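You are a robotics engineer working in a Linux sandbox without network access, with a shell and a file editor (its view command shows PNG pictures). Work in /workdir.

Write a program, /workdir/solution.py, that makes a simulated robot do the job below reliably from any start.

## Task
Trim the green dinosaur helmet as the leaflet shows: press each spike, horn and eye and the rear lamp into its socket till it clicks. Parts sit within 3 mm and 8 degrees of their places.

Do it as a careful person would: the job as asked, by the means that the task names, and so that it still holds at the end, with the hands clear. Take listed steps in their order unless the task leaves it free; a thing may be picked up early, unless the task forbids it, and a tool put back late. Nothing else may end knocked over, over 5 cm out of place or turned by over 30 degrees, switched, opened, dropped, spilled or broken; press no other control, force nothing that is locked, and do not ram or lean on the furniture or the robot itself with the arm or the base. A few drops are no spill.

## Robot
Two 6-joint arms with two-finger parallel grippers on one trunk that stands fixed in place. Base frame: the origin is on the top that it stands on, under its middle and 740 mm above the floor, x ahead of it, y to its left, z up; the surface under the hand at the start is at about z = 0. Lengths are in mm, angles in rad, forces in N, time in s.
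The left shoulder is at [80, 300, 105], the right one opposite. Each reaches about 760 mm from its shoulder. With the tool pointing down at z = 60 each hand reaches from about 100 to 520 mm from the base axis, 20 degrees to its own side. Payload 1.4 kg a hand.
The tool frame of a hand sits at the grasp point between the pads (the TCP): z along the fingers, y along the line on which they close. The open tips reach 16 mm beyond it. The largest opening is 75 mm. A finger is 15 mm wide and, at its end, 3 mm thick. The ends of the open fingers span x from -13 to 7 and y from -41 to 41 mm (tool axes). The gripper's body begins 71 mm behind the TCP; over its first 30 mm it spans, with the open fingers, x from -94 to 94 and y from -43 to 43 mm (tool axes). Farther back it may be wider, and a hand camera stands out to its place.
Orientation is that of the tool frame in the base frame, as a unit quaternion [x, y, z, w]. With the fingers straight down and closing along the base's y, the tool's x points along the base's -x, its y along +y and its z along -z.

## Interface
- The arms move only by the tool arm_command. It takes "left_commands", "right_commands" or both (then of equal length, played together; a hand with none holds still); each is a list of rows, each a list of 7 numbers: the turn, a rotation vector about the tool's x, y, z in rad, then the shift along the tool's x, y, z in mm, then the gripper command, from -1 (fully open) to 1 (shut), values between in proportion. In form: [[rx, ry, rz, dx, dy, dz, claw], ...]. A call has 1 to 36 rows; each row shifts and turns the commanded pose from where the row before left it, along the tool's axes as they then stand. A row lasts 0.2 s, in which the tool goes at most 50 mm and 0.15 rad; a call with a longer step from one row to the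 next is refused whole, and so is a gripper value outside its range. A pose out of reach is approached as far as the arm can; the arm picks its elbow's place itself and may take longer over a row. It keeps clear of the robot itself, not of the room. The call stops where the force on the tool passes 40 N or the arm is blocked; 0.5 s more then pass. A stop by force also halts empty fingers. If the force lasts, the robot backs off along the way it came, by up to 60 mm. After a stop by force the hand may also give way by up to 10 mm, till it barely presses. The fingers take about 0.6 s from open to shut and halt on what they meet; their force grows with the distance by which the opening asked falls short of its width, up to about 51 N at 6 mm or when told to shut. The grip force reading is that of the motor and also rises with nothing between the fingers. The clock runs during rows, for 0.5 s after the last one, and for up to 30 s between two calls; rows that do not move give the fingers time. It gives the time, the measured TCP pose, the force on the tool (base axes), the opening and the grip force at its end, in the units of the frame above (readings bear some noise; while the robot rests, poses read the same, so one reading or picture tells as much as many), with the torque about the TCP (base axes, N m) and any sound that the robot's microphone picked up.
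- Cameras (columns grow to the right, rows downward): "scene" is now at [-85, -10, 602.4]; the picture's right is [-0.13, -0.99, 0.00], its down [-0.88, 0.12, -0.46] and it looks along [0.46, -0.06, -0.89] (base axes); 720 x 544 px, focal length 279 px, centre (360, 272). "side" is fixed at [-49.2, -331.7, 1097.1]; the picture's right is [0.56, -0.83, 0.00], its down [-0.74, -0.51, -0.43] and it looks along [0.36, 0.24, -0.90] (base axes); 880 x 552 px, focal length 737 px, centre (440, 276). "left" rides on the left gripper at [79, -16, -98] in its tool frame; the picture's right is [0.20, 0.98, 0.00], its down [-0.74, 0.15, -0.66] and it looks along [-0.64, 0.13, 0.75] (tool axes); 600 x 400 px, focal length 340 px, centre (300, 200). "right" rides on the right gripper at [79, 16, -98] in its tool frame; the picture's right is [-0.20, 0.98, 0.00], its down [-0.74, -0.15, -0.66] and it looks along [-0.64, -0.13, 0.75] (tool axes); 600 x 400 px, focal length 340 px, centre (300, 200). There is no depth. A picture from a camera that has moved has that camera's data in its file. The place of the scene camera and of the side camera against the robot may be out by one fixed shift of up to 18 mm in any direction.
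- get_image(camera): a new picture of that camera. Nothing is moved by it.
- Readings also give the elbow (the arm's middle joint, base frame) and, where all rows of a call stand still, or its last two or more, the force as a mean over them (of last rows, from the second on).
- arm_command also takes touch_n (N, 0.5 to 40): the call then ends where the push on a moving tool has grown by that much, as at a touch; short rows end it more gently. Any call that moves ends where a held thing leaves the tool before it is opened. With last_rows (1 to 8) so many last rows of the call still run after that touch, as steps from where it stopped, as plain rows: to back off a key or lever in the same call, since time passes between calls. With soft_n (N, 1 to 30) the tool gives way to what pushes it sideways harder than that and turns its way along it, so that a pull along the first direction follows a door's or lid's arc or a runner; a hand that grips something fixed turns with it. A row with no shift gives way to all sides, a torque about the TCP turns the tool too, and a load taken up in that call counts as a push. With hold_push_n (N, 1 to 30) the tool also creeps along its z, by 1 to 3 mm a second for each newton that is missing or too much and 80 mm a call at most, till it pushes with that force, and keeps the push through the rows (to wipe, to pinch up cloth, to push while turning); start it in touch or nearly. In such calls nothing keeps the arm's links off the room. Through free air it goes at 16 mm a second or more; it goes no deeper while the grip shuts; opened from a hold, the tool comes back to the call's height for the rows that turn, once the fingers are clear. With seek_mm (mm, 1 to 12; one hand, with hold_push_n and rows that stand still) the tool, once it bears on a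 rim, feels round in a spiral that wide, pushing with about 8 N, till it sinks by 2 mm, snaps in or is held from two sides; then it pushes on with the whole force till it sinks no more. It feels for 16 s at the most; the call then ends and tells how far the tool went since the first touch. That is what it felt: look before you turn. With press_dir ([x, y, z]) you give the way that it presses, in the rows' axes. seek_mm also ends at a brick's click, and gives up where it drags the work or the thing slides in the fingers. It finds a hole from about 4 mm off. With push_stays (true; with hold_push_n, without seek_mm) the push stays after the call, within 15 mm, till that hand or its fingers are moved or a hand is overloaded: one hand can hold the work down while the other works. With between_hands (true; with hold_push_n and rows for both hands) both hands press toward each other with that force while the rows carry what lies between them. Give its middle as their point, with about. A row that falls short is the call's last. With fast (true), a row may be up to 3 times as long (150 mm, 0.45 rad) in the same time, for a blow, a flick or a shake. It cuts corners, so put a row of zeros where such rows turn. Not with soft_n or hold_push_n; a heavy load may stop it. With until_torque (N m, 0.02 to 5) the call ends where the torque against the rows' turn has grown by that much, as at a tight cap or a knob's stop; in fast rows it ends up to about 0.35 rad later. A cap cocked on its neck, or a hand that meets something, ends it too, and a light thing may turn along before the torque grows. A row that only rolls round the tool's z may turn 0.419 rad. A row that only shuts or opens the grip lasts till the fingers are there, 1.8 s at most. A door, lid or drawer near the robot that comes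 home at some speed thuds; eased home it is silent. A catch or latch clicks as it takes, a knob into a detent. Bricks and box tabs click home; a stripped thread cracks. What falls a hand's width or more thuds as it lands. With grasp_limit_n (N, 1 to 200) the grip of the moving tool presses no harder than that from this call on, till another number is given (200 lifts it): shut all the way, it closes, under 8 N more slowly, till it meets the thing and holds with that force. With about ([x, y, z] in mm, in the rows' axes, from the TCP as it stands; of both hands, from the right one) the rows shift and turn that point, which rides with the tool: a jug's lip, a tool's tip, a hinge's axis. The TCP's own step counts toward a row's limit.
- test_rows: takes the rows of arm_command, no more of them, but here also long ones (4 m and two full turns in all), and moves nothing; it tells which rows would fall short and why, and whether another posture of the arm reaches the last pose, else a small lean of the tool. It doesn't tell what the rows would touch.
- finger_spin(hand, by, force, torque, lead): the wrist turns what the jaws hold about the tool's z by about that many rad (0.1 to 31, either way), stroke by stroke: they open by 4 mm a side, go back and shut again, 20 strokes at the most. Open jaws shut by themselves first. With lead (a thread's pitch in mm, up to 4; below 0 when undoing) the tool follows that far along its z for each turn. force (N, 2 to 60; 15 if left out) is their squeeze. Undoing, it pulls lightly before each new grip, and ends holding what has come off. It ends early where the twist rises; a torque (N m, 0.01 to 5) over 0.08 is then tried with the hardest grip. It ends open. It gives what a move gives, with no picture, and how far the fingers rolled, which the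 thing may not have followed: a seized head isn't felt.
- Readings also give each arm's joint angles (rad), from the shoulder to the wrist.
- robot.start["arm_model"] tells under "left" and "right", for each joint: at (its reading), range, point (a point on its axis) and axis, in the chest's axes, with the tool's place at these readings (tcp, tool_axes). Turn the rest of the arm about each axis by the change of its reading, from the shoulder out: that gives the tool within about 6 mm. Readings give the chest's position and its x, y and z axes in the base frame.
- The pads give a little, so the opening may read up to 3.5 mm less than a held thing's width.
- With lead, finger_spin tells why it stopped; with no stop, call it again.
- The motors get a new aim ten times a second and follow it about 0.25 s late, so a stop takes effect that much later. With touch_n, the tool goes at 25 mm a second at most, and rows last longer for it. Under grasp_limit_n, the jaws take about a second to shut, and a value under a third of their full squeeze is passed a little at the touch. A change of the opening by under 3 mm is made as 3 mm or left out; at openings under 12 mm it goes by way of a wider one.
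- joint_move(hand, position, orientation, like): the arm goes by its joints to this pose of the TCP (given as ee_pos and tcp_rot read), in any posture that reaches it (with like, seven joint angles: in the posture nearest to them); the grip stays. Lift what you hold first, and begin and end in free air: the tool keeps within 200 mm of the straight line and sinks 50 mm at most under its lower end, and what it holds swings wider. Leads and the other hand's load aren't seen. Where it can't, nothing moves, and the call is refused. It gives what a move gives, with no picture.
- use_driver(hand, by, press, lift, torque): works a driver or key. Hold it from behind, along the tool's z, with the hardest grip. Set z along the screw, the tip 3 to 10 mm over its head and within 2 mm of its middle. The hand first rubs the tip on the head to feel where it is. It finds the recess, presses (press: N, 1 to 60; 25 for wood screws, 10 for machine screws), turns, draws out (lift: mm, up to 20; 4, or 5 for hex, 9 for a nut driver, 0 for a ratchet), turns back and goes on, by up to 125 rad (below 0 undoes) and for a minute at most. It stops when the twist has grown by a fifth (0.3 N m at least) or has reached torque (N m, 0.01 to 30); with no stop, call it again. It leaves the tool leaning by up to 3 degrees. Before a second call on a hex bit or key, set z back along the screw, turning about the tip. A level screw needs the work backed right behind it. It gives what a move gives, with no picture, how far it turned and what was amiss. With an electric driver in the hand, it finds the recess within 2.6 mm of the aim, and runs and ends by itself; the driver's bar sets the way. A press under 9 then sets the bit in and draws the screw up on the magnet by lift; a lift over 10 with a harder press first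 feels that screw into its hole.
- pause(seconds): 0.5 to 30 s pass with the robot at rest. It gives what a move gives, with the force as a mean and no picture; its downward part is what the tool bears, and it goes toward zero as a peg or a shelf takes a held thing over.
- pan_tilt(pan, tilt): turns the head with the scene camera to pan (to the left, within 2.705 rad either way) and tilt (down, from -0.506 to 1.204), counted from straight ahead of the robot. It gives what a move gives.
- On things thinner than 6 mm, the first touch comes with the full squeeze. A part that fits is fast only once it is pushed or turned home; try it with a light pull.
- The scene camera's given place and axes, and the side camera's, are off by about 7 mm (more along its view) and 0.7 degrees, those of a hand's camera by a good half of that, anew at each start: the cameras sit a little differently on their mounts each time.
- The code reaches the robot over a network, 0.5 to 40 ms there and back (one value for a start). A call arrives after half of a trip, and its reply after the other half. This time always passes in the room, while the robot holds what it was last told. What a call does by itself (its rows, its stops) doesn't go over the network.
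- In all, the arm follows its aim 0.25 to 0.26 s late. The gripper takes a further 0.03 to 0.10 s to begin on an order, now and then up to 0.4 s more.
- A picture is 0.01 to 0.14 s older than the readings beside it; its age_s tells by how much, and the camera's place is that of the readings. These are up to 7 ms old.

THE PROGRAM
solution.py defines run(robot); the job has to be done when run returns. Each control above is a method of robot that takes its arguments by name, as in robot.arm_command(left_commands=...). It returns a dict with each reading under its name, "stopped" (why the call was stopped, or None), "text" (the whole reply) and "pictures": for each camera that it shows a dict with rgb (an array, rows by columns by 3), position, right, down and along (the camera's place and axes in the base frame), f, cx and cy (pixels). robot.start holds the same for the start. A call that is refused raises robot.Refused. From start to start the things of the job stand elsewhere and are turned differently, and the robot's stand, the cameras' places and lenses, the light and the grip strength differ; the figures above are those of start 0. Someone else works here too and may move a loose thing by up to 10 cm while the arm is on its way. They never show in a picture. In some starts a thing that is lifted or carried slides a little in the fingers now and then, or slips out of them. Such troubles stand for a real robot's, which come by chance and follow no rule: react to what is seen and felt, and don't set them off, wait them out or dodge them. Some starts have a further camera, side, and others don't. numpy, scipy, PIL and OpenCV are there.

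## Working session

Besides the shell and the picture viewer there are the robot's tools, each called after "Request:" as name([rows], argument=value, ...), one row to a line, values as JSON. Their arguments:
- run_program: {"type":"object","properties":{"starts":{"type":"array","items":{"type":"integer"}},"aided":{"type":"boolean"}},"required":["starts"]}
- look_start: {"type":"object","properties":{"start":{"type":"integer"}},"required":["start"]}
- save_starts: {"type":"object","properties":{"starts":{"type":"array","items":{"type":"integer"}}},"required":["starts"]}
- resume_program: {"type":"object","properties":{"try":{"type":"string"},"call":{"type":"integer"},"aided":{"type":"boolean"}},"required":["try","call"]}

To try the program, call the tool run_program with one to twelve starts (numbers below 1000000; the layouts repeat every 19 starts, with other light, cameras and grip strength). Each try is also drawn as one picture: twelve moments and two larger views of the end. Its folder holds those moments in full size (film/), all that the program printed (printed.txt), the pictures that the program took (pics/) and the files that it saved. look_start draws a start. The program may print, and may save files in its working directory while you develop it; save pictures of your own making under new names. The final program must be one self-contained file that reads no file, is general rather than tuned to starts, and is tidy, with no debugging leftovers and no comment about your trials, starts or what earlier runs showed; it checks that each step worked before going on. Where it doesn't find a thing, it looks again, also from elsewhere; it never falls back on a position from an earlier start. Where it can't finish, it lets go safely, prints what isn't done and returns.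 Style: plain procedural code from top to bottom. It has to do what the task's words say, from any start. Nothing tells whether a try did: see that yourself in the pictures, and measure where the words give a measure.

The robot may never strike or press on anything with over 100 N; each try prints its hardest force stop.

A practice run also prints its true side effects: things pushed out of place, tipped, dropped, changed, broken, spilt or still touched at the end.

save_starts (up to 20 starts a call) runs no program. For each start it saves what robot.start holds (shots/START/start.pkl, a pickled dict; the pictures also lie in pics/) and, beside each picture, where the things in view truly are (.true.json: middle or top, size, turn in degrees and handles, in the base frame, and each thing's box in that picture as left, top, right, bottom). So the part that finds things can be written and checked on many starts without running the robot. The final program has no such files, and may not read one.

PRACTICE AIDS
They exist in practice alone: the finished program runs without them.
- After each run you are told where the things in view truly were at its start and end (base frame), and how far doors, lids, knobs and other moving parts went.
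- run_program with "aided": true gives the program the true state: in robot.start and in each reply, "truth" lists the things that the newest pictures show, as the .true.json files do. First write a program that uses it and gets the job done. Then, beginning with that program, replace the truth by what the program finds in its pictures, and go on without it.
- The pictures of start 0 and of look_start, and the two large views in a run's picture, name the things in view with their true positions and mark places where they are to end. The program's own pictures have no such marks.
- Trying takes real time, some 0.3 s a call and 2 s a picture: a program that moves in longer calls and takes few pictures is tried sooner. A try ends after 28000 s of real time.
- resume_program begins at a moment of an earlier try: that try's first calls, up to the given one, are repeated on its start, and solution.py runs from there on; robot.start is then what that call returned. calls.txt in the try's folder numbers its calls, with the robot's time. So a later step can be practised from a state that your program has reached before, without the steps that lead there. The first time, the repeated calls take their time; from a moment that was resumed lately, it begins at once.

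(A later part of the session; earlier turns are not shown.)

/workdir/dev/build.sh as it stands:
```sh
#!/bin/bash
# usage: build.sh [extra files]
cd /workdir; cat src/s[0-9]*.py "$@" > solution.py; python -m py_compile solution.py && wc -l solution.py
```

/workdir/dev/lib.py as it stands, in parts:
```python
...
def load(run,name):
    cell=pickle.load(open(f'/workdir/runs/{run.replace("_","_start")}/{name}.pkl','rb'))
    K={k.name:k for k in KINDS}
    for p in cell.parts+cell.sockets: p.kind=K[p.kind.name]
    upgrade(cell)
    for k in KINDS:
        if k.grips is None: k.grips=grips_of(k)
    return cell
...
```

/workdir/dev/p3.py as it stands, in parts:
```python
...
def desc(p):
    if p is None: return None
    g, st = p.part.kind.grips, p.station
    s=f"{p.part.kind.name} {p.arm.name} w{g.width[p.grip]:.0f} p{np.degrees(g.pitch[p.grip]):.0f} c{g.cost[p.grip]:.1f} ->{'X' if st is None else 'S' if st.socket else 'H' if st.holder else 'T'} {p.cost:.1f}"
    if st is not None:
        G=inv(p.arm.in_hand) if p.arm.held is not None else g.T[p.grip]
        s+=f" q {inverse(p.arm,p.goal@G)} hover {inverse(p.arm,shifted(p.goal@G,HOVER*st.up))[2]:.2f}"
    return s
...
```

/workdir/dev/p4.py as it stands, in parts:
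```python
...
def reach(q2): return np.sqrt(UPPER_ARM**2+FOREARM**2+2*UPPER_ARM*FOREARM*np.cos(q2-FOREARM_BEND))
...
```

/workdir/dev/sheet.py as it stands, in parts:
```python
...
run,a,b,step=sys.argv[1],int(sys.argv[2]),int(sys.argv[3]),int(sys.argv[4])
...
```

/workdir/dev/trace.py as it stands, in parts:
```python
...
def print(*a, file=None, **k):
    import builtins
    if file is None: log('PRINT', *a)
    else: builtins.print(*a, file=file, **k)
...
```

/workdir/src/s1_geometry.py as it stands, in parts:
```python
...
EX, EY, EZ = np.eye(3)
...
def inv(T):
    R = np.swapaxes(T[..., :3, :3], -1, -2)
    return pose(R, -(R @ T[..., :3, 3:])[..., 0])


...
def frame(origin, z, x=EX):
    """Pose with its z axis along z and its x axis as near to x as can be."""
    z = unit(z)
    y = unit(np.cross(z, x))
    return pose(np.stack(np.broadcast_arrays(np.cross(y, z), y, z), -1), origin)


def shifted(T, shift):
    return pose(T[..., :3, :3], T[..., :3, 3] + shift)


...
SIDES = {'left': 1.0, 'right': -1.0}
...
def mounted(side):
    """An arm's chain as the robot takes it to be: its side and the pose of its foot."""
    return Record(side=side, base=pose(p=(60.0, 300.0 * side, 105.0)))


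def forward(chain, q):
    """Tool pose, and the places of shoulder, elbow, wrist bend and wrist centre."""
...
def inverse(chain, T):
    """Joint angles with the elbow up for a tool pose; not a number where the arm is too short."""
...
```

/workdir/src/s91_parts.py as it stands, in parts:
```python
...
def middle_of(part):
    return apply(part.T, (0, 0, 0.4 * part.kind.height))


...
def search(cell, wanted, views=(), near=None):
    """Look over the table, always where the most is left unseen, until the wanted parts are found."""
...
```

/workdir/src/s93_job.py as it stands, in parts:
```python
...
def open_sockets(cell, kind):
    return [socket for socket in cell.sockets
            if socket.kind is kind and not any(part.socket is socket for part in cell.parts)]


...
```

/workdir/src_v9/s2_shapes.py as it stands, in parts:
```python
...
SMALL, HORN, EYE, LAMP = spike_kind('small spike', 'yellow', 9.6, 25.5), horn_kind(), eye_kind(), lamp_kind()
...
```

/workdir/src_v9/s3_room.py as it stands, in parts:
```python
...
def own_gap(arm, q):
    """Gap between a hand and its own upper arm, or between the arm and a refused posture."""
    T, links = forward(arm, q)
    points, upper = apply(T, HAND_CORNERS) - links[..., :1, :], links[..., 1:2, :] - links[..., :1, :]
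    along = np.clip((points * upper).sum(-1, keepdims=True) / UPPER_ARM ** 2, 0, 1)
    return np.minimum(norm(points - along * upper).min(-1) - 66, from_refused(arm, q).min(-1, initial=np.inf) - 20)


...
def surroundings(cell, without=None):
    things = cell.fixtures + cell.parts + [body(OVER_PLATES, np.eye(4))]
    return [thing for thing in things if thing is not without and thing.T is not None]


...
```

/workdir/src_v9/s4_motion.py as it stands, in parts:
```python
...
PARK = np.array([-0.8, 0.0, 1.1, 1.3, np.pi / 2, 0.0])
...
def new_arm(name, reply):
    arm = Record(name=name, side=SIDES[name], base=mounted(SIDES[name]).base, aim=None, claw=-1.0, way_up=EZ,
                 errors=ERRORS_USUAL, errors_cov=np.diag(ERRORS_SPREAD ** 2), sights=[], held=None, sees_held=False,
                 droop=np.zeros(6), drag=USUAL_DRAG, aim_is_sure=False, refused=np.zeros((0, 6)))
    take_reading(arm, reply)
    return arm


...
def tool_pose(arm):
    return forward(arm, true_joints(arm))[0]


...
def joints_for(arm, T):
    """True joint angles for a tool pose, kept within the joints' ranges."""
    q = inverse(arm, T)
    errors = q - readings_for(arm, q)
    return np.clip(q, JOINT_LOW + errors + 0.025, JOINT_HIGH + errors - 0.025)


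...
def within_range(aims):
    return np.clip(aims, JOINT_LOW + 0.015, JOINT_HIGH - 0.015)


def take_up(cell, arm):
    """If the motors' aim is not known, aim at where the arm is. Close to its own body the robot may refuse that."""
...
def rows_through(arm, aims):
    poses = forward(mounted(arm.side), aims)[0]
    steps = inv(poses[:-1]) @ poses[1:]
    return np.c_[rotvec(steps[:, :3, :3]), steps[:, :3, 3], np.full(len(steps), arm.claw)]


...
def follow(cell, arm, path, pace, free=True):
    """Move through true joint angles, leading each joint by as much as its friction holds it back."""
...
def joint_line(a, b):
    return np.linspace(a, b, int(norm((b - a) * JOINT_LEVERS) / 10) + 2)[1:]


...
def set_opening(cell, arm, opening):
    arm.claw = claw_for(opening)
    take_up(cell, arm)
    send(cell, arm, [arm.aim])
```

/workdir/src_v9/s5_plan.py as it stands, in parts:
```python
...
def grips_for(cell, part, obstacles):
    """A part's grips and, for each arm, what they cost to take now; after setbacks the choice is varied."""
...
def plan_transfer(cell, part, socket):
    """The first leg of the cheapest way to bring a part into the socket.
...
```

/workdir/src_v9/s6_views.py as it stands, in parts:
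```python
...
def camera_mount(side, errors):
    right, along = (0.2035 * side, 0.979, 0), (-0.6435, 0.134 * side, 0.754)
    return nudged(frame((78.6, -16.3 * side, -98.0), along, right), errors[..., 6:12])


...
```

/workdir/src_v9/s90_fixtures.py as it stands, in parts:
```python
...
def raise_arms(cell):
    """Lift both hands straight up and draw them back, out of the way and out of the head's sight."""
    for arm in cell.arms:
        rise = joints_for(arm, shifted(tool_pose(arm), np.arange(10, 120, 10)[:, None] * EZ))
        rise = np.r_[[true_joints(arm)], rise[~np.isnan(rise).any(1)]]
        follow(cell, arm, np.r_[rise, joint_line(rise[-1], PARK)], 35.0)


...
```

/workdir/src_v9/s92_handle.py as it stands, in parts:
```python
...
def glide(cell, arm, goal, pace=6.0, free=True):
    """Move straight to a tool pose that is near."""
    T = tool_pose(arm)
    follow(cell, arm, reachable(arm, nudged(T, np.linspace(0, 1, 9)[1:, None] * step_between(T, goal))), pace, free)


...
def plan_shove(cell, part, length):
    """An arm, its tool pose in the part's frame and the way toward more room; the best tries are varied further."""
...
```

```bash
cd /workdir; sed -n 30,75p src/s90_fixtures.py; grep -n "def viewpoint" -B32 -A22 src/*.py | cut -d- -f3- | head -90; cat dev/lib.py
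```

```text
    whiteness = np.clip(redness - tints[..., 0], 0, 0.06)
    relief = cv2.morphologyEx(np.maximum(green + 2.5 * whiteness, level - 0.5), cv2.MORPH_TOPHAT, window(view, 40))
    return match * np.minimum(relief / 0.3, 1) * np.minimum(whiteness / 0.025, 1)


# ---------------------------------------------------------------- the things that stay where they are

TABLE_SPOTS = grid(np.arange(-20, 720, 15), np.arange(-780, 500, 15), (0,))


def search_table(view, tint, patch, half, taken=()):
    """Pose on the table at which a flat patch of a thing best covers the pixels of its tint."""
    votes = 2 * tinted(view, tint) - 1
    for thing, _ in view.blockers:
        votes[footprint(view, thing) > 0] = 0
    square = grid(*[np.linspace(-1, 1, 6)] * 2)
    ring = square[abs(square).max(1) == 1]
    points = apply(patch, np.insert(np.r_[square * 0.85 * half, ring * (np.array(half) + 20)], 2, 0, axis=1))
    spots = TABLE_SPOTS[[all(norm(spot - thing.T[:3, 3]) > 200 for thing in taken) for spot in TABLE_SPOTS]]
    poses = pose(rot(EZ, np.radians(np.arange(-24, 25, 6)))[:, None], spots).reshape(-1, 4, 4)
    scores = []
    for some in np.array_split(poses, 9):
        pixels = project(view, apply(some, points))
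        seen = sample(votes, pixels) * in_picture(view, pixels)
        scores.append(seen[:, :len(square)].mean(1) - np.maximum(seen[:, len(square):], 0).mean(1))
    scores = np.concatenate(scores)
    return poses[scores.argmax()], scores.max()


def scene_view(cell, pan, tilt):
    note(cell, cell.robot.pan_tilt(pan=pan, tilt=tilt))
    picture = cell.robot.get_image(camera='scene')['pictures']['scene']
    blockers = [(arm_body(arm, true_joints(arm), 0.0), 5.0) for arm in cell.arms]
    return new_view(picture, frame(picture['position'], picture['along'], picture['right']), spread(0.012, 11.0),
                    blockers, cell.parts)


def find_fixture(cell, view, shape, tint, patch, half, turns=(0.0, 0.0, -0.15, 0.15), taken=()):
    """Find a thing by its tint, then by its outline, which is tried at each of the turns."""
    T, cover = search_table(view, tint, patch, half, taken)
    if cover < 0.25:
        raise Setback(f'nothing {tint} of the right size is in sight')
    guesses = [body(shape, T @ pose(rot(EZ, turn)), spread((0.002, 0.002, 0.07), (12, 12, 0.5))) for turn in turns]
    found = max((fit(view, guess, cell.random, 800) for guess in guesses), key=lambda found: found.score)
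    T = frame(on_level(view, project(view, found.T[:3, 3]), 0.0), EZ, found.T[:3, 0])
    cov = spread((0.004, 0.004, 0.035), (14, 14, 0.7))
            if near.any():
                slope = (end - start)[near] @ piece.normals.T + 1e-9
                cross = (piece.reach + margin - start[near] @ piece.normals.T) / slope
                first, last = np.where(slope < 0, cross, 0).max(1), np.where(slope > 0, cross, 9).min(1)
                blocked[near] |= first < np.minimum(last, 9 if beyond else 1 - short / norm(end - start)[near])
    return blocked


def hidden_share(eyes, points, obstacles):
    """For each eye, the share of the points that it can't see."""
    rays = np.repeat(eyes, len(points), 0), np.tile(points, (len(eyes), 1))
    return hidden(*rays, obstacles).reshape(len(eyes), -1).mean(1)


def best_eye(arm, target, eyes, costs, obstacles, room, roll=None):
    """Tool pose that puts the hand's camera at the cheapest eye for which there is room; its cost."""
    over_fingers = rot(EX, -0.17 - 25 / norm(eyes - target).mean())
    rolls = pose(rot(EZ, np.arange(20) * np.pi / 10) @ over_fingers) @ inv(camera_mount(arm.side, arm.errors))
    tools = frame(eyes, target - eyes, (1, 0.3, 0.01))[:, None] @ rolls
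    q = inverse(arm, tools)
    effort = norm((q - true_joints(arm)) * JOINT_LEVERS) / 1200 if roll is None else 0.4 * abs(q[..., 5] - roll)
    usable = (joint_margin(arm, q) > 0.08) & (q[..., 2] > 0.55) & (eyes[:, None, 2] > 60)
    costs = np.where(usable, costs[:, None] + effort, np.inf).ravel()
    order = np.argsort(costs)[:np.isfinite(costs).sum()]
    for first in range(0, len(order), 150):
        batch = order[first:first + 150]
        free = batch[arm_clearance(arm, q.reshape(-1, 6)[batch], tool_balls(arm), obstacles, room + 1) > room]
        if len(free):
            return tools.reshape(-1, 4, 4)[free[0]], costs[free[0]]
    return None, np.inf


src/s6_views.py:57:def viewpoint(cell, arm, target, direction, distance, room=25.0, subject=None, roll=None):
    """Tool pose from which the hand's camera has a free sight of the target from about that direction; its cost."""
    obstacles = obstacles_for(cell, arm)
    scatter = np.linspace(0, 1.2, 320)
    directions = unit(unit(direction) + cell.random.normal(0, 1, (320, 3)) * scatter[:, None])
    stretch = 0.9 + cell.random.uniform(0, 1, 320) * np.maximum(0.6 * scatter, 0.25)
    eyes = target + (distance * stretch)[:, None] * directions
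    rim = np.r_[[(0, 0, 0)], 14 * np.eye(3), -14 * np.eye(3)[:2]]
    blocked = hidden_share(eyes, target + rim, [thing for thing in obstacles if thing is not subject])
    costs = 2.5 * norm(directions - unit(direction)) + 2 * np.maximum(stretch - 1.15, 0) + 4 * blocked
    return best_eye(arm, target, eyes, costs, obstacles, room, roll)


def arm_in_sight(arm, q):
    """The hand and the rest of an arm as they block a camera's sight."""
    return body(hand_shape(arm.opening), forward(arm, q)[0]), body(arm_body(arm, q, 0.0).shape[1:], np.eye(4))


def new_view(picture, C, cov, blockers, parts=()):
    """A picture with its camera's pose, how unsure that is, and what may hide things: (body, margin) and parts."""
    return Record(rgb=picture['rgb'], f=picture['f'], C=C, cov=cov, blockers=blockers, parts=parts,
                  centre=np.array([picture['cx'], picture['cy']]) - 0.5, layers={}, shaded=False)

import glob,sys,pickle,json,time
for _f in sorted(glob.glob('/workdir/src/s[0-9]*.py')):
    exec(compile(open(_f).read(),_f,'exec'))
np.set_printoptions(precision=2,suppress=True,linewidth=200)
def truth_of(s):
    out={}
    for f in glob.glob(f'/workdir/shots/{s}/pics/*.true.json'):
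        d=json.load(open(f))
        for t in (d if isinstance(d,list) else d['things']): out[(t['name'],tuple(t['centre']))]=t
    return list(out.values())
KIND={'tall spike':TALL,'medium spike':MEDIUM,'small spike':SMALL,'dinosaur horn':HORN,'dinosaur eye':EYE,'rear lamp':LAMP}
def upgrade(cell):
    for t in cell.parts+cell.fixtures: t.pad=0.0; t.misses=0; t.given_up=[]
    cell.fixtures[3].shape=ROBOT_STAND
    for a in cell.arms:
        if not hasattr(a,'refused'): a.refused=np.zeros((0,6)); a.aim_is_sure=True
def load(run,name):
    cell=pickle.load(open(f'/workdir/runs/{run.replace("_","_start")}/{name}.pkl','rb'))
    K={k.name:k for k in KINDS}
    for p in cell.parts+cell.sockets: p.kind=K[p.kind.name]
    upgrade(cell)
    for k in KINDS:
        if k.grips is None: k.grips=grips_of(k)
    return cell
def views_at(run,cell,calls,opening=60.0):
    """hand views taken at the given trace call numbers (the number after the picture)"""
    d='/workdir/runs/'+run.replace('_','_start')
    gi=[int(l.split()[0]) for l in open(d+'/calls.txt') if 'get_image' in l]
    files=sorted([f for f in glob.glob(d+'/pics/*.png') if not f.split('/')[-1].startswith('000')],key=lambda f:int(f.split('/')[-1].split('_')[0]))
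    sends=pickle.load(open(d+'/sends.pkl','rb')); out=[]
    for c in calls:
        k=max(i for i,x in enumerate(gi) if x<=c) if c>0 else max(i for i,x in enumerate(gi) if x<=-c)-1
        f=files[k]; pic=json.load(open(f[:-3]+'json')); pic['rgb']=cv2.imread(f)[:,:,::-1].copy()
        arm=cell.arms['right' in f.split('/')[-1]]; other=other_arm(cell,arm)
        for a in cell.arms: a.q=[s for s in sends if s[1]==a.name and s[0]<=gi[k]][-1][7]; a.base=calibrated_base(a.side,a.errors)
        out.append(view_of(cell,Record(arm=arm,q=arm.q,opening=opening,other=arm_in_sight(other,true_joints(other)),picture=pic)))
    return out
def draw(view,things,size=100):
    im=np.ascontiguousarray(view.rgb).copy(); c=project(view,things[0].T[:3,3]).astype(int)
    im=cv2.resize(im,None,fx=2,fy=2,interpolation=cv2.INTER_CUBIC)
    for th in things:
        for u in project(view,outline(view,th,th.T,3.0)[0]): cv2.circle(im,tuple(((u*2+0.5)*16).astype(int)),14,(0,255,255),-1,cv2.LINE_AA,4)
    im=cv2.copyMakeBorder(im,600,600,600,600,0); return im[600+2*c[1]-size:600+2*c[1]+size,600+2*c[0]-size:600+2*c[0]+size,::-1]
```

```bash
cd /workdir; ls runs/034_start207/pics | sort -n | tail -6; f=$(ls runs/034_start207/pics/*.json | sort -t/ -k4 -n | tail -1); echo $f; cat $f; grep -n "def camera_mount" -A8 src/*.py; cat dev/sheet.py | head -30
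```

```text
1029_left.json
1029_left.png
1039_right.json
1039_right.png
1046_left.json
1046_left.png
runs/034_start207/pics/1046_left.json
{"position": [119.9, 369.5, 174.4], "right": [-0.2531, 0.9159, -0.3118], "down": [0.9664, 0.254, -0.0385], "along": [0.0439, -0.311, -0.9493], "f": 339.8, "cx": 300.0, "cy": 200.0, "age_s": 0.03}src/s6_views.py:5:def camera_mount(side, errors):
src/s6_views.py-6-    right, along = (0.2035 * side, 0.979, 0), (-0.6435, 0.134 * side, 0.754)
src/s6_views.py-7-    return nudged(frame((78.6, -16.3 * side, -98.0), along, right), errors[..., 6:12])
src/s6_views.py-8-
src/s6_views.py-9-
src/s6_views.py-10-def camera_pose(side, q, errors):
src/s6_views.py-11-    chain = Record(side=side, base=calibrated_base(side, errors))
src/s6_views.py-12-    return forward(chain, q + joint_errors(side, q, errors))[0] @ camera_mount(side, errors)
src/s6_views.py-13-
import sys,glob,json,cv2,numpy as np
run,a,b,step=sys.argv[1],int(sys.argv[2]),int(sys.argv[3]),int(sys.argv[4])
d='/workdir/runs/'+run.replace('_','_start')
files=sorted([f for f in glob.glob(d+'/pics/*.png') if not f.split('/')[-1].startswith('000')],key=lambda f:int(f.split('/')[-1].split('_')[0]))
gi=[l.split() for l in open(d+'/calls.txt') if 'get_image' in l]
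print(len(files),len(gi))
ims=[]
for k in range(a,min(b,len(files)),step):
    im=cv2.resize(cv2.imread(files[k]),(300,200),interpolation=cv2.INTER_AREA); j=json.load(open(files[k][:-3]+'json'))
    cv2.putText(im,f"{k} #{gi[k][0]} {gi[k][1]} {files[k].split('_')[-1][0]} {np.round(j['position']).astype(int).tolist()}",(2,194),0,0.42,(0,255,255),1); ims.append(im)
while len(ims)%6: ims.append(ims[0]*0)
cv2.imwrite('/workdir/v/a.jpg',np.vstack([np.hstack(ims[i:i+6]) for i in range(0,len(ims),6)]),[1,88])
```

```bash
cd /workdir; cat > dev/probe10.py <<'EOF'


def run(robot):
    np.set_printoptions(precision=2, suppress=True, linewidth=200)
    cell = Record(robot=robot, arms=[new_arm(name, robot.start) for name in SIDES], clicked=False)
    plain = robot.arm_command
    def loud(**k):
        r = plain(**k)
        m = re.search(r'.*out of reach.*', r['text'])
        if m: print('   TEXT', m[0][:500])
        return r
    class R: pass
    cell.robot = R(); cell.robot.arm_command = loud; cell.robot.joint_move = robot.joint_move; cell.robot.Refused = robot.Refused; cell.robot.test_rows = robot.test_rows
    arm = cell.arms[0]
    arm.errors = np.zeros(24)
    raise_arms(cell)
    C = frame([119.9, 369.5, 174.4], [0.0439, -0.311, -0.9493], [-0.2531, 0.9159, -0.3118])
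    T = C @ inv(camera_mount(1.0, arm.errors))
    print('T', T, 'q', inverse(arm, T), 'own', own_gap(arm, inverse(arm, T)))
    set_opening(cell, arm, 3.0)
    def test(path, name):
        take_up(cell, arm)
        rows = rows_through(arm, np.r_[[arm.aim], within_range(path + arm.droop)])[:36]
        print(name, len(rows), robot.test_rows(left_commands=rows.tolist())['text'][:600])
    def tried(f, name):
        try:
            f(); print(name, 'ok', tool_pose(arm)[:3, 3], arm.q, own_gap(arm, arm.q))
        except Setback as e:
            print(name, e, tool_pose(arm)[:3, 3], arm.q, own_gap(arm, arm.q))
    out = shifted(T, np.array([60.0, 40, 30]))
    print('out q', inverse(arm, out))
    tried(lambda: follow(cell, arm, joint_line(arm.q, joints_for(arm, out)), 30.0), 'out')
    tried(lambda: glide(cell, arm, T), 'hover')
    for dz in (8, 16, 24, 28):
        tried(lambda: glide(cell, arm, shifted(T, -dz * EZ)), f'down {dz}')
    for way in ((0, 0, 1), (1, 0, 0), (0, 1, 0), (-1, 0, 0), (0, -1, 0)):
        test(joints_for(arm, shifted(tool_pose(arm), np.arange(4, 60, 4.0)[:, None] * np.array(way))), str(way))
    for k in range(3):
        tried(lambda: glide(cell, arm, shifted(tool_pose(arm), 30 * EZ)), 'up')
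    T2 = forward(mounted(1.0), PARK)[0]
    try:
        print(robot.joint_move(hand='left', position=T2[:3, 3].tolist(), like=np.insert(PARK, 2, 0).tolist(), orientation=Rotation.from_matrix(T2[:3, :3]).as_quat().tolist())['text'][:500])
    except robot.Refused as e:
        print('JM refused', e)
EOF
dev/build.sh dev/probe10.py
```

```text
2405 solution.py
```

Request:
run_program(starts=[207])

```text
start 207: the program ran to its end; ended at 29 s after 21 calls; force stops 0; side effects: none; picture: runs/035_start207/film.png
truly, at the start (base frame, mm): small spike middle [213.0, 167.0, 6.0], turned -129.0 degrees; medium spike middle [228.0, -300.0, 13.0], turned 93.0 degrees; tall spike middle [408.0, 80.0, 33.0], turned -90.0 degrees; tall spike middle [333.0, -460.0, 33.0], turned -90.0 degrees; medium spike middle [239.0, 240.0, 6.0], turned -16.0 degrees; small spike middle [407.0, -543.0, 6.0], turned 58.0 degrees; dinosaur horn middle [493.0, 191.0, 25.0], turned 108.0 degrees; dinosaur horn middle [416.0, -264.0, 14.0], turned -7.0 degrees; dinosaur eye middle [252.0, 65.0, 16.0], turned -98.0 degrees; dinosaur eye middle [483.0, -297.0, 16.0], turned -6.0 degrees; rear lamp middle [414.0, 275.0, 13.0], turned 110.0 degrees; leaflet middle [635.0, -437.0, 133.0], turned -96.0 degrees; dinosaur helmet middle [370.0, -120.0, 78.0], turned -90.0 degrees
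truly, at the end (base frame, mm): small spike middle [213.0, 167.0, 6.0], turned -129.0 degrees; medium spike middle [228.0, -300.0, 13.0], turned 93.0 degrees; tall spike middle [408.0, 80.0, 33.0], turned -90.0 degrees; tall spike middle [333.0, -460.0, 33.0], turned -90.0 degrees; medium spike middle [239.0, 240.0, 6.0], turned -16.0 degrees; small spike middle [407.0, -543.0, 6.0], turned 58.0 degrees; dinosaur horn middle [493.0, 191.0, 25.0], turned 108.0 degrees; dinosaur horn middle [416.0, -264.0, 14.0], turned -7.0 degrees; dinosaur eye middle [252.0, 65.0, 16.0], turned -98.0 degrees; dinosaur eye middle [483.0, -297.0, 16.0], turned -6.0 degrees; rear lamp middle [414.0, 275.0, 13.0], turned 110.0 degrees; leaflet middle [635.0, -437.0, 133.0], turned -96.0 degrees
-0.69  54.36]
 [  0.     0.     0.     1.  ]] q [-0.42  0.23  2.31  1.41  1.45 -0.53] own -5.983731503475624
out q [-0.46  0.39  1.94  1.62  1.48 -0.56]
out ok [195.93 375.81  63.5 ] [-0.46  0.38  1.94  1.51  1.48 -0.56] 55.660538058258936
hover ok [120.61 328.96  54.81] [-0.42  0.22  2.31  1.41  1.45 -0.53] -7.108731165294934
down 8 ok [121.14 328.6   45.97] [-0.42  0.25  2.32  1.37  1.44 -0.53] -0.366057916463717
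down 16 ok [121.47 328.95  38.3 ] [-0.41  0.28  2.33  1.34  1.45 -0.53] 5.395032553147942
down 24 ok [121.31 329.04  32.32] [-0.41  0.3   2.34  1.31  1.45 -0.53] 10.06909642259258
down 28 ok [121.34 328.81  32.1 ] [-0.42  0.3   2.34  1.31  1.45 -0.53] 10.445510662645347
(0, 0, 1) 14 left hand would fall short: row 11 (row 11: the arm would meet the robot's body; short by 4.0 mm and 0.0 rad; another posture of the arm reaches the last pose)
(1, 0, 0) 14 every row is in reach
(0, 1, 0) 14 every row is in reach
(-1, 0, 0) 14 left hand would fall short: row 3, 4, 5, 6, 7, 8, 9, 10, 11, 12, 13, 14 (row 3: the arm would meet the robot's body; short by 3.0 mm and 0.0 rad; no clear posture reaches the last pose from here)
(0, -1, 0) 14 left hand would fall short: row 3, 4, 5, 6, 7, 8, 9, 10, 11, 12, 13, 14 (row 3: the arm would meet the robot's body; short by 5.0 mm and 0.0 rad; no clear posture reaches the last pose from here; it does with the tool turned by [-0.332, 0.401, 0.052] rad about the base axes)
up ok [122.06 328.57  59.68] [-0.42  0.22  2.3   1.43  1.44 -0.53] -8.885570399197704
   TEXT left hand out of reach, approached as far as the arm can: row 3 (row 3: the arm would meet the robot's body; short by 6.0 mm and 0.0 rad)
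up the left arm fell short [122.54 328.48  70.3 ] [-0.41  0.19  2.28  1.48  1.44 -0.53] -20.0
   TEXT left hand out of reach, approached as far as the arm can: row 1 (row 1: the arm would meet the robot's body; short by 6.0 mm and 0.0 rad)
up the left arm fell short [122.55 328.46  70.3 ] [-0.41  0.19  2.28  1.48  1.44 -0.53] -20.0
time: 28.5
left_ee_pos: [300.7, 545.3, 323.2]
left_tcp_rot: [-0.358, 0.862, 0.141, 0.33]
left_contact_force: [0.4, 0.2, 0.9]
left_moment: [-0.01, -0.03, -0.05]
left_grip_width: 3.5
left_gripper_force: 0.1
left_joint angles: [-0.794, 0.007, 0.0, 1.107, 1.293, 1.573, -0.007]
left_elbow: [74.9, 316.0, 369.1]
right_ee_pos: [298.4, -545.4, 333.1]
right_tcp_rot: [0.361, 0.855, -0.146, 0.342]
right_contact_force: [0.6, -0.1, 0.8]
right_moment: [0.02, 0.04, -0.03]
right_grip_width: 74.9
right_gripper_fo
```

```bash
cd /workdir; cp good_v9.py solution.py; ls runs/031_start51/*.pkl runs/030_start32/*.pkl | tr '\n' ' '; echo; cat runs/034_start203/printed.txt | sort | uniq -c; cat runs/034_start204/printed.txt; grep -n "AROUND =" -A1 src/*.py; cat dev/p3.py | head -20; cat dev/ed.py
```

```text
runs/031_start51/c1009.pkl runs/031_start51/c134.pkl runs/031_start51/c146.pkl runs/031_start51/c186.pkl runs/031_start51/c198.pkl runs/031_start51/c217.pkl runs/031_start51/c231.pkl runs/031_start51/c250.pkl runs/031_start51/c264.pkl runs/031_start51/c290.pkl runs/031_start51/c304.pkl runs/031_start51/c342.pkl runs/031_start51/c355.pkl runs/031_start51/c381.pkl runs/031_start51/c392.pkl runs/031_start51/c431.pkl runs/031_start51/c444.pkl runs/031_start51/c462.pkl runs/031_start51/c474.pkl runs/031_start51/c500.pkl runs/031_start51/c514.pkl runs/031_start51/c554.pkl runs/031_start51/c567.pkl runs/031_start51/c584.pkl runs/031_start51/c598.pkl runs/031_start51/c659.pkl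 runs/031_start51/c675.pkl runs/031_start51/c722.pkl runs/031_start51/c734.pkl runs/031_start51/c751.pkl runs/031_start51/c766.pkl runs/031_start51/c808.pkl runs/031_start51/c821.pkl runs/031_start51/c84.pkl runs/031_start51/c862.pkl runs/031_start51/c875.pkl runs/031_start51/c916.pkl runs/031_start51/c929.pkl runs/031_start51/c968.pkl runs/031_start51/c97.pkl runs/031_start51/c979.pkl runs/031_start51/c996.pkl runs/031_start51/sends.pkl runs/031_start51/survey.pkl 
      1 Not fitted: horn, eye, eye, lamp
     24 Trying again: no way to grip or to push the horn
      1 Trying again: the horn is not where it was
      2 Trying again: the medium spike is not where it was
      1 Trying again: the right arm was stopped: stopped in row 8 (right hand): the held thing left the tool; the commanded pose is now the measured one
Trying again: the fingers do not get down beside the medium spike
Trying again: something holds the right arm back
Trying again: the right arm fell short
Trying again: the lamp is not where it was
Trying again: the lamp is not where it was
Trying again: the lamp is not where it was
Trying again: the lamp is not where it was
Trying again: no way to grip or to push the lamp
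Trying again: the lamp is not where it was
Trying again: the lamp is not where it was
Trying again: the lamp is not where it was
Trying again: the lamp is not where it was
Trying again: the lamp is not where it was
Trying again: no way to grip or to push the lamp
Trying again: the lamp is not where it was
All parts have clicked into their sockets.
src/s2_shapes.py:6:AROUND = unit(np.delete(grid(*[(-1, 0, 1)] * 3), 13, 0))
src/s2_shapes.py-7-
from lib import *
def desc(p):
    if p is None: return None
    g, st = p.part.kind.grips, p.station
    s=f"{p.part.kind.name} {p.arm.name} w{g.width[p.grip]:.0f} p{np.degrees(g.pitch[p.grip]):.0f} c{g.cost[p.grip]:.1f} ->{'X' if st is None else 'S' if st.socket else 'H' if st.holder else 'T'} {p.cost:.1f}"
    if st is not None:
        G=inv(p.arm.in_hand) if p.arm.held is not None else g.T[p.grip]
        s+=f" q {inverse(p.arm,p.goal@G)} hover {inverse(p.arm,shifted(p.goal@G,HOVER*st.up))[2]:.2f}"
    return s
def options(cell,part,socket,top=8):
    obstacles,home=surroundings(cell,part),seat_of(cell,socket)
    grips,start,first=grips_for(cell,part,obstacles)
    last=new_station(part.kind,home,cell.helmet,home[:3,2],socket=socket)
    for a,arm in enumerate(cell.arms):
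        c=station_costs(arm,grips,grips.grade==FIRM,[last],obstacles)[0]
        tot=c+(0.6*(grips.pitch-0.45)**2+0.4*np.maximum(TIP_LEVEL-tip_level(grips.T),0)+2*grips.cost)[:,None]
        seen=set()
        for o in np.argsort(tot.ravel())[:np.isfinite(tot).sum()]:
            g,k=np.unravel_index(o,tot.shape); key=(round(grips.width[g]),round(grips.pitch[g]*12),k)
            if key in seen: continue
def sub(f,a,b):
    f=f if f.startswith('/') else '/workdir/src/'+f
    s=open(f).read(); assert s.count(a)>=1,(f,a); open(f,'w').write(s.replace(a,b))
def cut(f,a,b,new):
    f=f if f.startswith('/') else '/workdir/src/'+f
    s=open(f).read();i=s.index(a);j=s.index(b,i+1) if b else len(s);open(f,'w').write(s[:i]+new+s[j:])ls: cannot access 'runs/030_start32/*.pkl': No such file or directory
```

```bash
cd /workdir/dev; cat > w1.py <<'EOF'
from p3 import *
for name in ('c554','c584','c659','c722'):
    cell=load('031_51',name)
    print(name,[(p.kind.name[:6],None if p.T is None else np.round(middle_of(p)).astype(int).tolist(), p.socket is not None) for p in cell.parts if p.kind in (HORN,EYE)], [a.held is not None for a in cell.arms])
EOF
OMP_NUM_THREADS=1 python w1.py; grep -n "horn" ../runs/031_start51/printed.txt | cut -c1-200 | head -30; python sheet.py 034_204 300 700 8
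```

```text
c554 [('horn', [355, -264, 10], False), ('horn', [390, 307, 9], False), ('eye', [331, -250, 19], False), ('eye', [457, 181, 18], False)] [False, False]
c584 [('horn', [355, -264, 10], False), ('horn', [390, 307, 9], False), ('eye', [331, -250, 19], False), ('eye', [457, 181, 18], False)] [False, False]
c659 [('horn', [355, -264, 10], False), ('horn', [390, 307, 9], False), ('eye', [331, -250, 19], False), ('eye', [457, 181, 18], False)] [False, False]
c722 [('horn', [356, -265, 10], False), ('horn', [390, 307, 9], False), ('eye', [332, -251, 18], False), ('eye', [457, 181, 18], False)] [False, False]
383 383
```

```bash
cd /workdir/dev; cat > w2.py <<'EOF'
from p3 import *
import copy
cell=load('031_51','c722')
horn=[p for p in cell.parts if p.kind is HORN][0]; eye=[p for p in cell.parts if p.kind is EYE][0]
print(horn.T, eye.T, [p.socket is not None for p in cell.parts])
T0=horn.T.copy(); E0=eye.T.copy()
rng=np.random.default_rng(1)
for k in range(7):
    horn.T=T0 if k==0 else shifted(T0@np.eye(4), np.r_[rng.normal(0,2,2),0])
    out=[]
    for witheye in (1,0):
        eye.T=E0 if witheye else None
        for b in (5.0,8.0):
            BRUSH=b
            import lib; lib.BRUSH=b
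            obstacles=surroundings(cell,horn)
            grips,start,first=grips_for(cell,horn,obstacles)
            out.append(f"eye{witheye} b{b}: {first.min():.1f} n={np.isfinite(first).sum()}")
        lib.BRUSH=5.0
        try: plan_shove(cell,horn,45.0); out.append('shove ok')
        except Setback as e: out.append('no shove')
    print(horn.T[:2,3]-T0[:2,3], out)
eye.T=E0; horn.T=T0
print(desc(plan_transfer(cell,eye,open_sockets(cell,EYE)[0])))
EOF
time OMP_NUM_THREADS=1 python w2.py; sed -n 1,80p ../runs/031_start51/printed.txt | cut -c1-160 | tail -30
```

```text
[[  -0.03    0.52   -0.86  368.57]
 [   0.     -0.86   -0.52 -256.66]
 [  -1.     -0.01    0.02    9.56]
 [   0.      0.      0.      1.  ]] [[   0.99   -0.12    0.    332.4 ]
 [   0.12    0.99   -0.   -251.26]
 [  -0.      0.      1.     10.64]
 [   0.      0.      0.      1.  ]] [True, True, True, True, True, True, False, False, False, False, False]
[0. 0.] ['eye1 b5.0: 2.3 n=8', 'eye1 b8.0: 2.3 n=11', 'no shove', 'eye0 b5.0: 0.7 n=17', 'eye0 b8.0: 0.7 n=20', 'shove ok']
[0.69 1.64] ['eye1 b5.0: 2.4 n=8', 'eye1 b8.0: 2.4 n=11', 'no shove', 'eye0 b5.0: 0.6 n=18', 'eye0 b8.0: 0.6 n=18', 'shove ok']
[ 0.66 -2.61] ['eye1 b5.0: 8.2 n=8', 'eye1 b8.0: 8.2 n=17', 'no shove', 'eye0 b5.0: 6.1 n=15', 'eye0 b8.0: 6.1 n=22', 'shove ok']
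[1.81 0.89] ['eye1 b5.0: 3.9 n=8', 'eye1 b8.0: 3.9 n=13', 'no shove', 'eye0 b5.0: 0.8 n=18', 'eye0 b8.0: 0.8 n=19', 'shove ok']
[-1.07  1.16] ['eye1 b5.0: 4.1 n=5', 'eye1 b8.0: 4.1 n=9', 'no shove', 'eye0 b5.0: 0.7 n=18', 'eye0 b8.0: 0.7 n=18', 'shove ok']
[0.73 0.59] ['eye1 b5.0: 3.6 n=8', 'eye1 b8.0: 3.6 n=13', 'no shove', 'eye0 b5.0: 0.8 n=18', 'eye0 b8.0: 0.8 n=19', 'shove ok']
[0.06 1.09] ['eye1 b5.0: 3.6 n=8', 'eye1 b8.0: 3.6 n=10', 'no shove', 'eye0 b5.0: 0.7 n=18', 'eye0 b8.0: 0.7 n=18', 'shove ok']
eye right w27 p30 c0.3 ->S 1.9 q [ 1.18  0.21  1.83  1.16  2.04 -1.23] hover 1.75
real 3109 sim 1585 clicked 11
real	1m3.604s
user	0m56.666s
sys	0m3.678s
```

View /workdir/v/a.jpg

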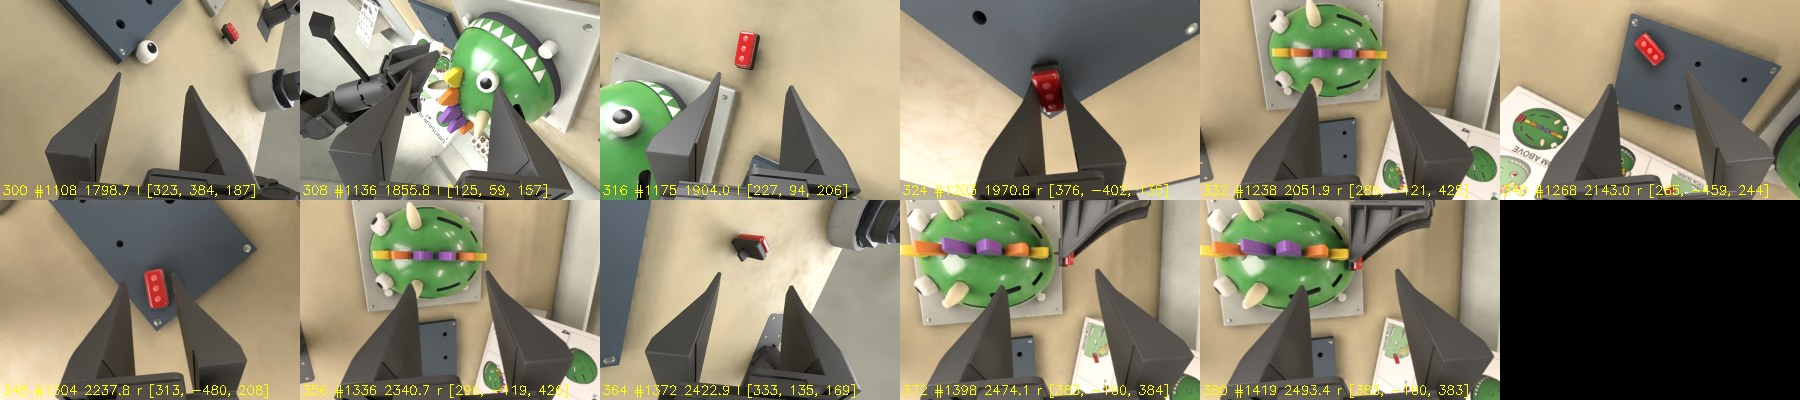

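```bash
cd /workdir; python dev/sheet.py 034_204 322 364 1; cp v/a.jpg v/b.jpg; n=$(grep -c get_image runs/034_start203/calls.txt); echo $n; python dev/sheet.py 034_203 $((n-54)) $n 1; tail -8 runs/034_start203/calls.txt; grep -n "" runs/034_start203/printed.txt | head -8
```

```text
383 383
238
238 238
901 1547.0 s test_rows
902 1547.8 s arm_command
903 1547.9 s get_image
904 1559.0 s test_rows
905 1560.0 s arm_command
906 1560.0 s get_image
907 1563.9 s test_rows
908 1567.5 s arm_command
1:Trying again: the right arm was stopped: stopped in row 8 (right hand): the held thing left the tool; the commanded pose is now the measured one
2:Trying again: the medium spike is not where it was
3:Trying again: the medium spike is not where it was
4:Trying again: the horn is not where it was
5:Trying again: no way to grip or to push the horn
6:Trying again: no way to grip or to push the horn
7:Trying again: no way to grip or to push the horn
8:Trying again: no way to grip or to push the horn
```

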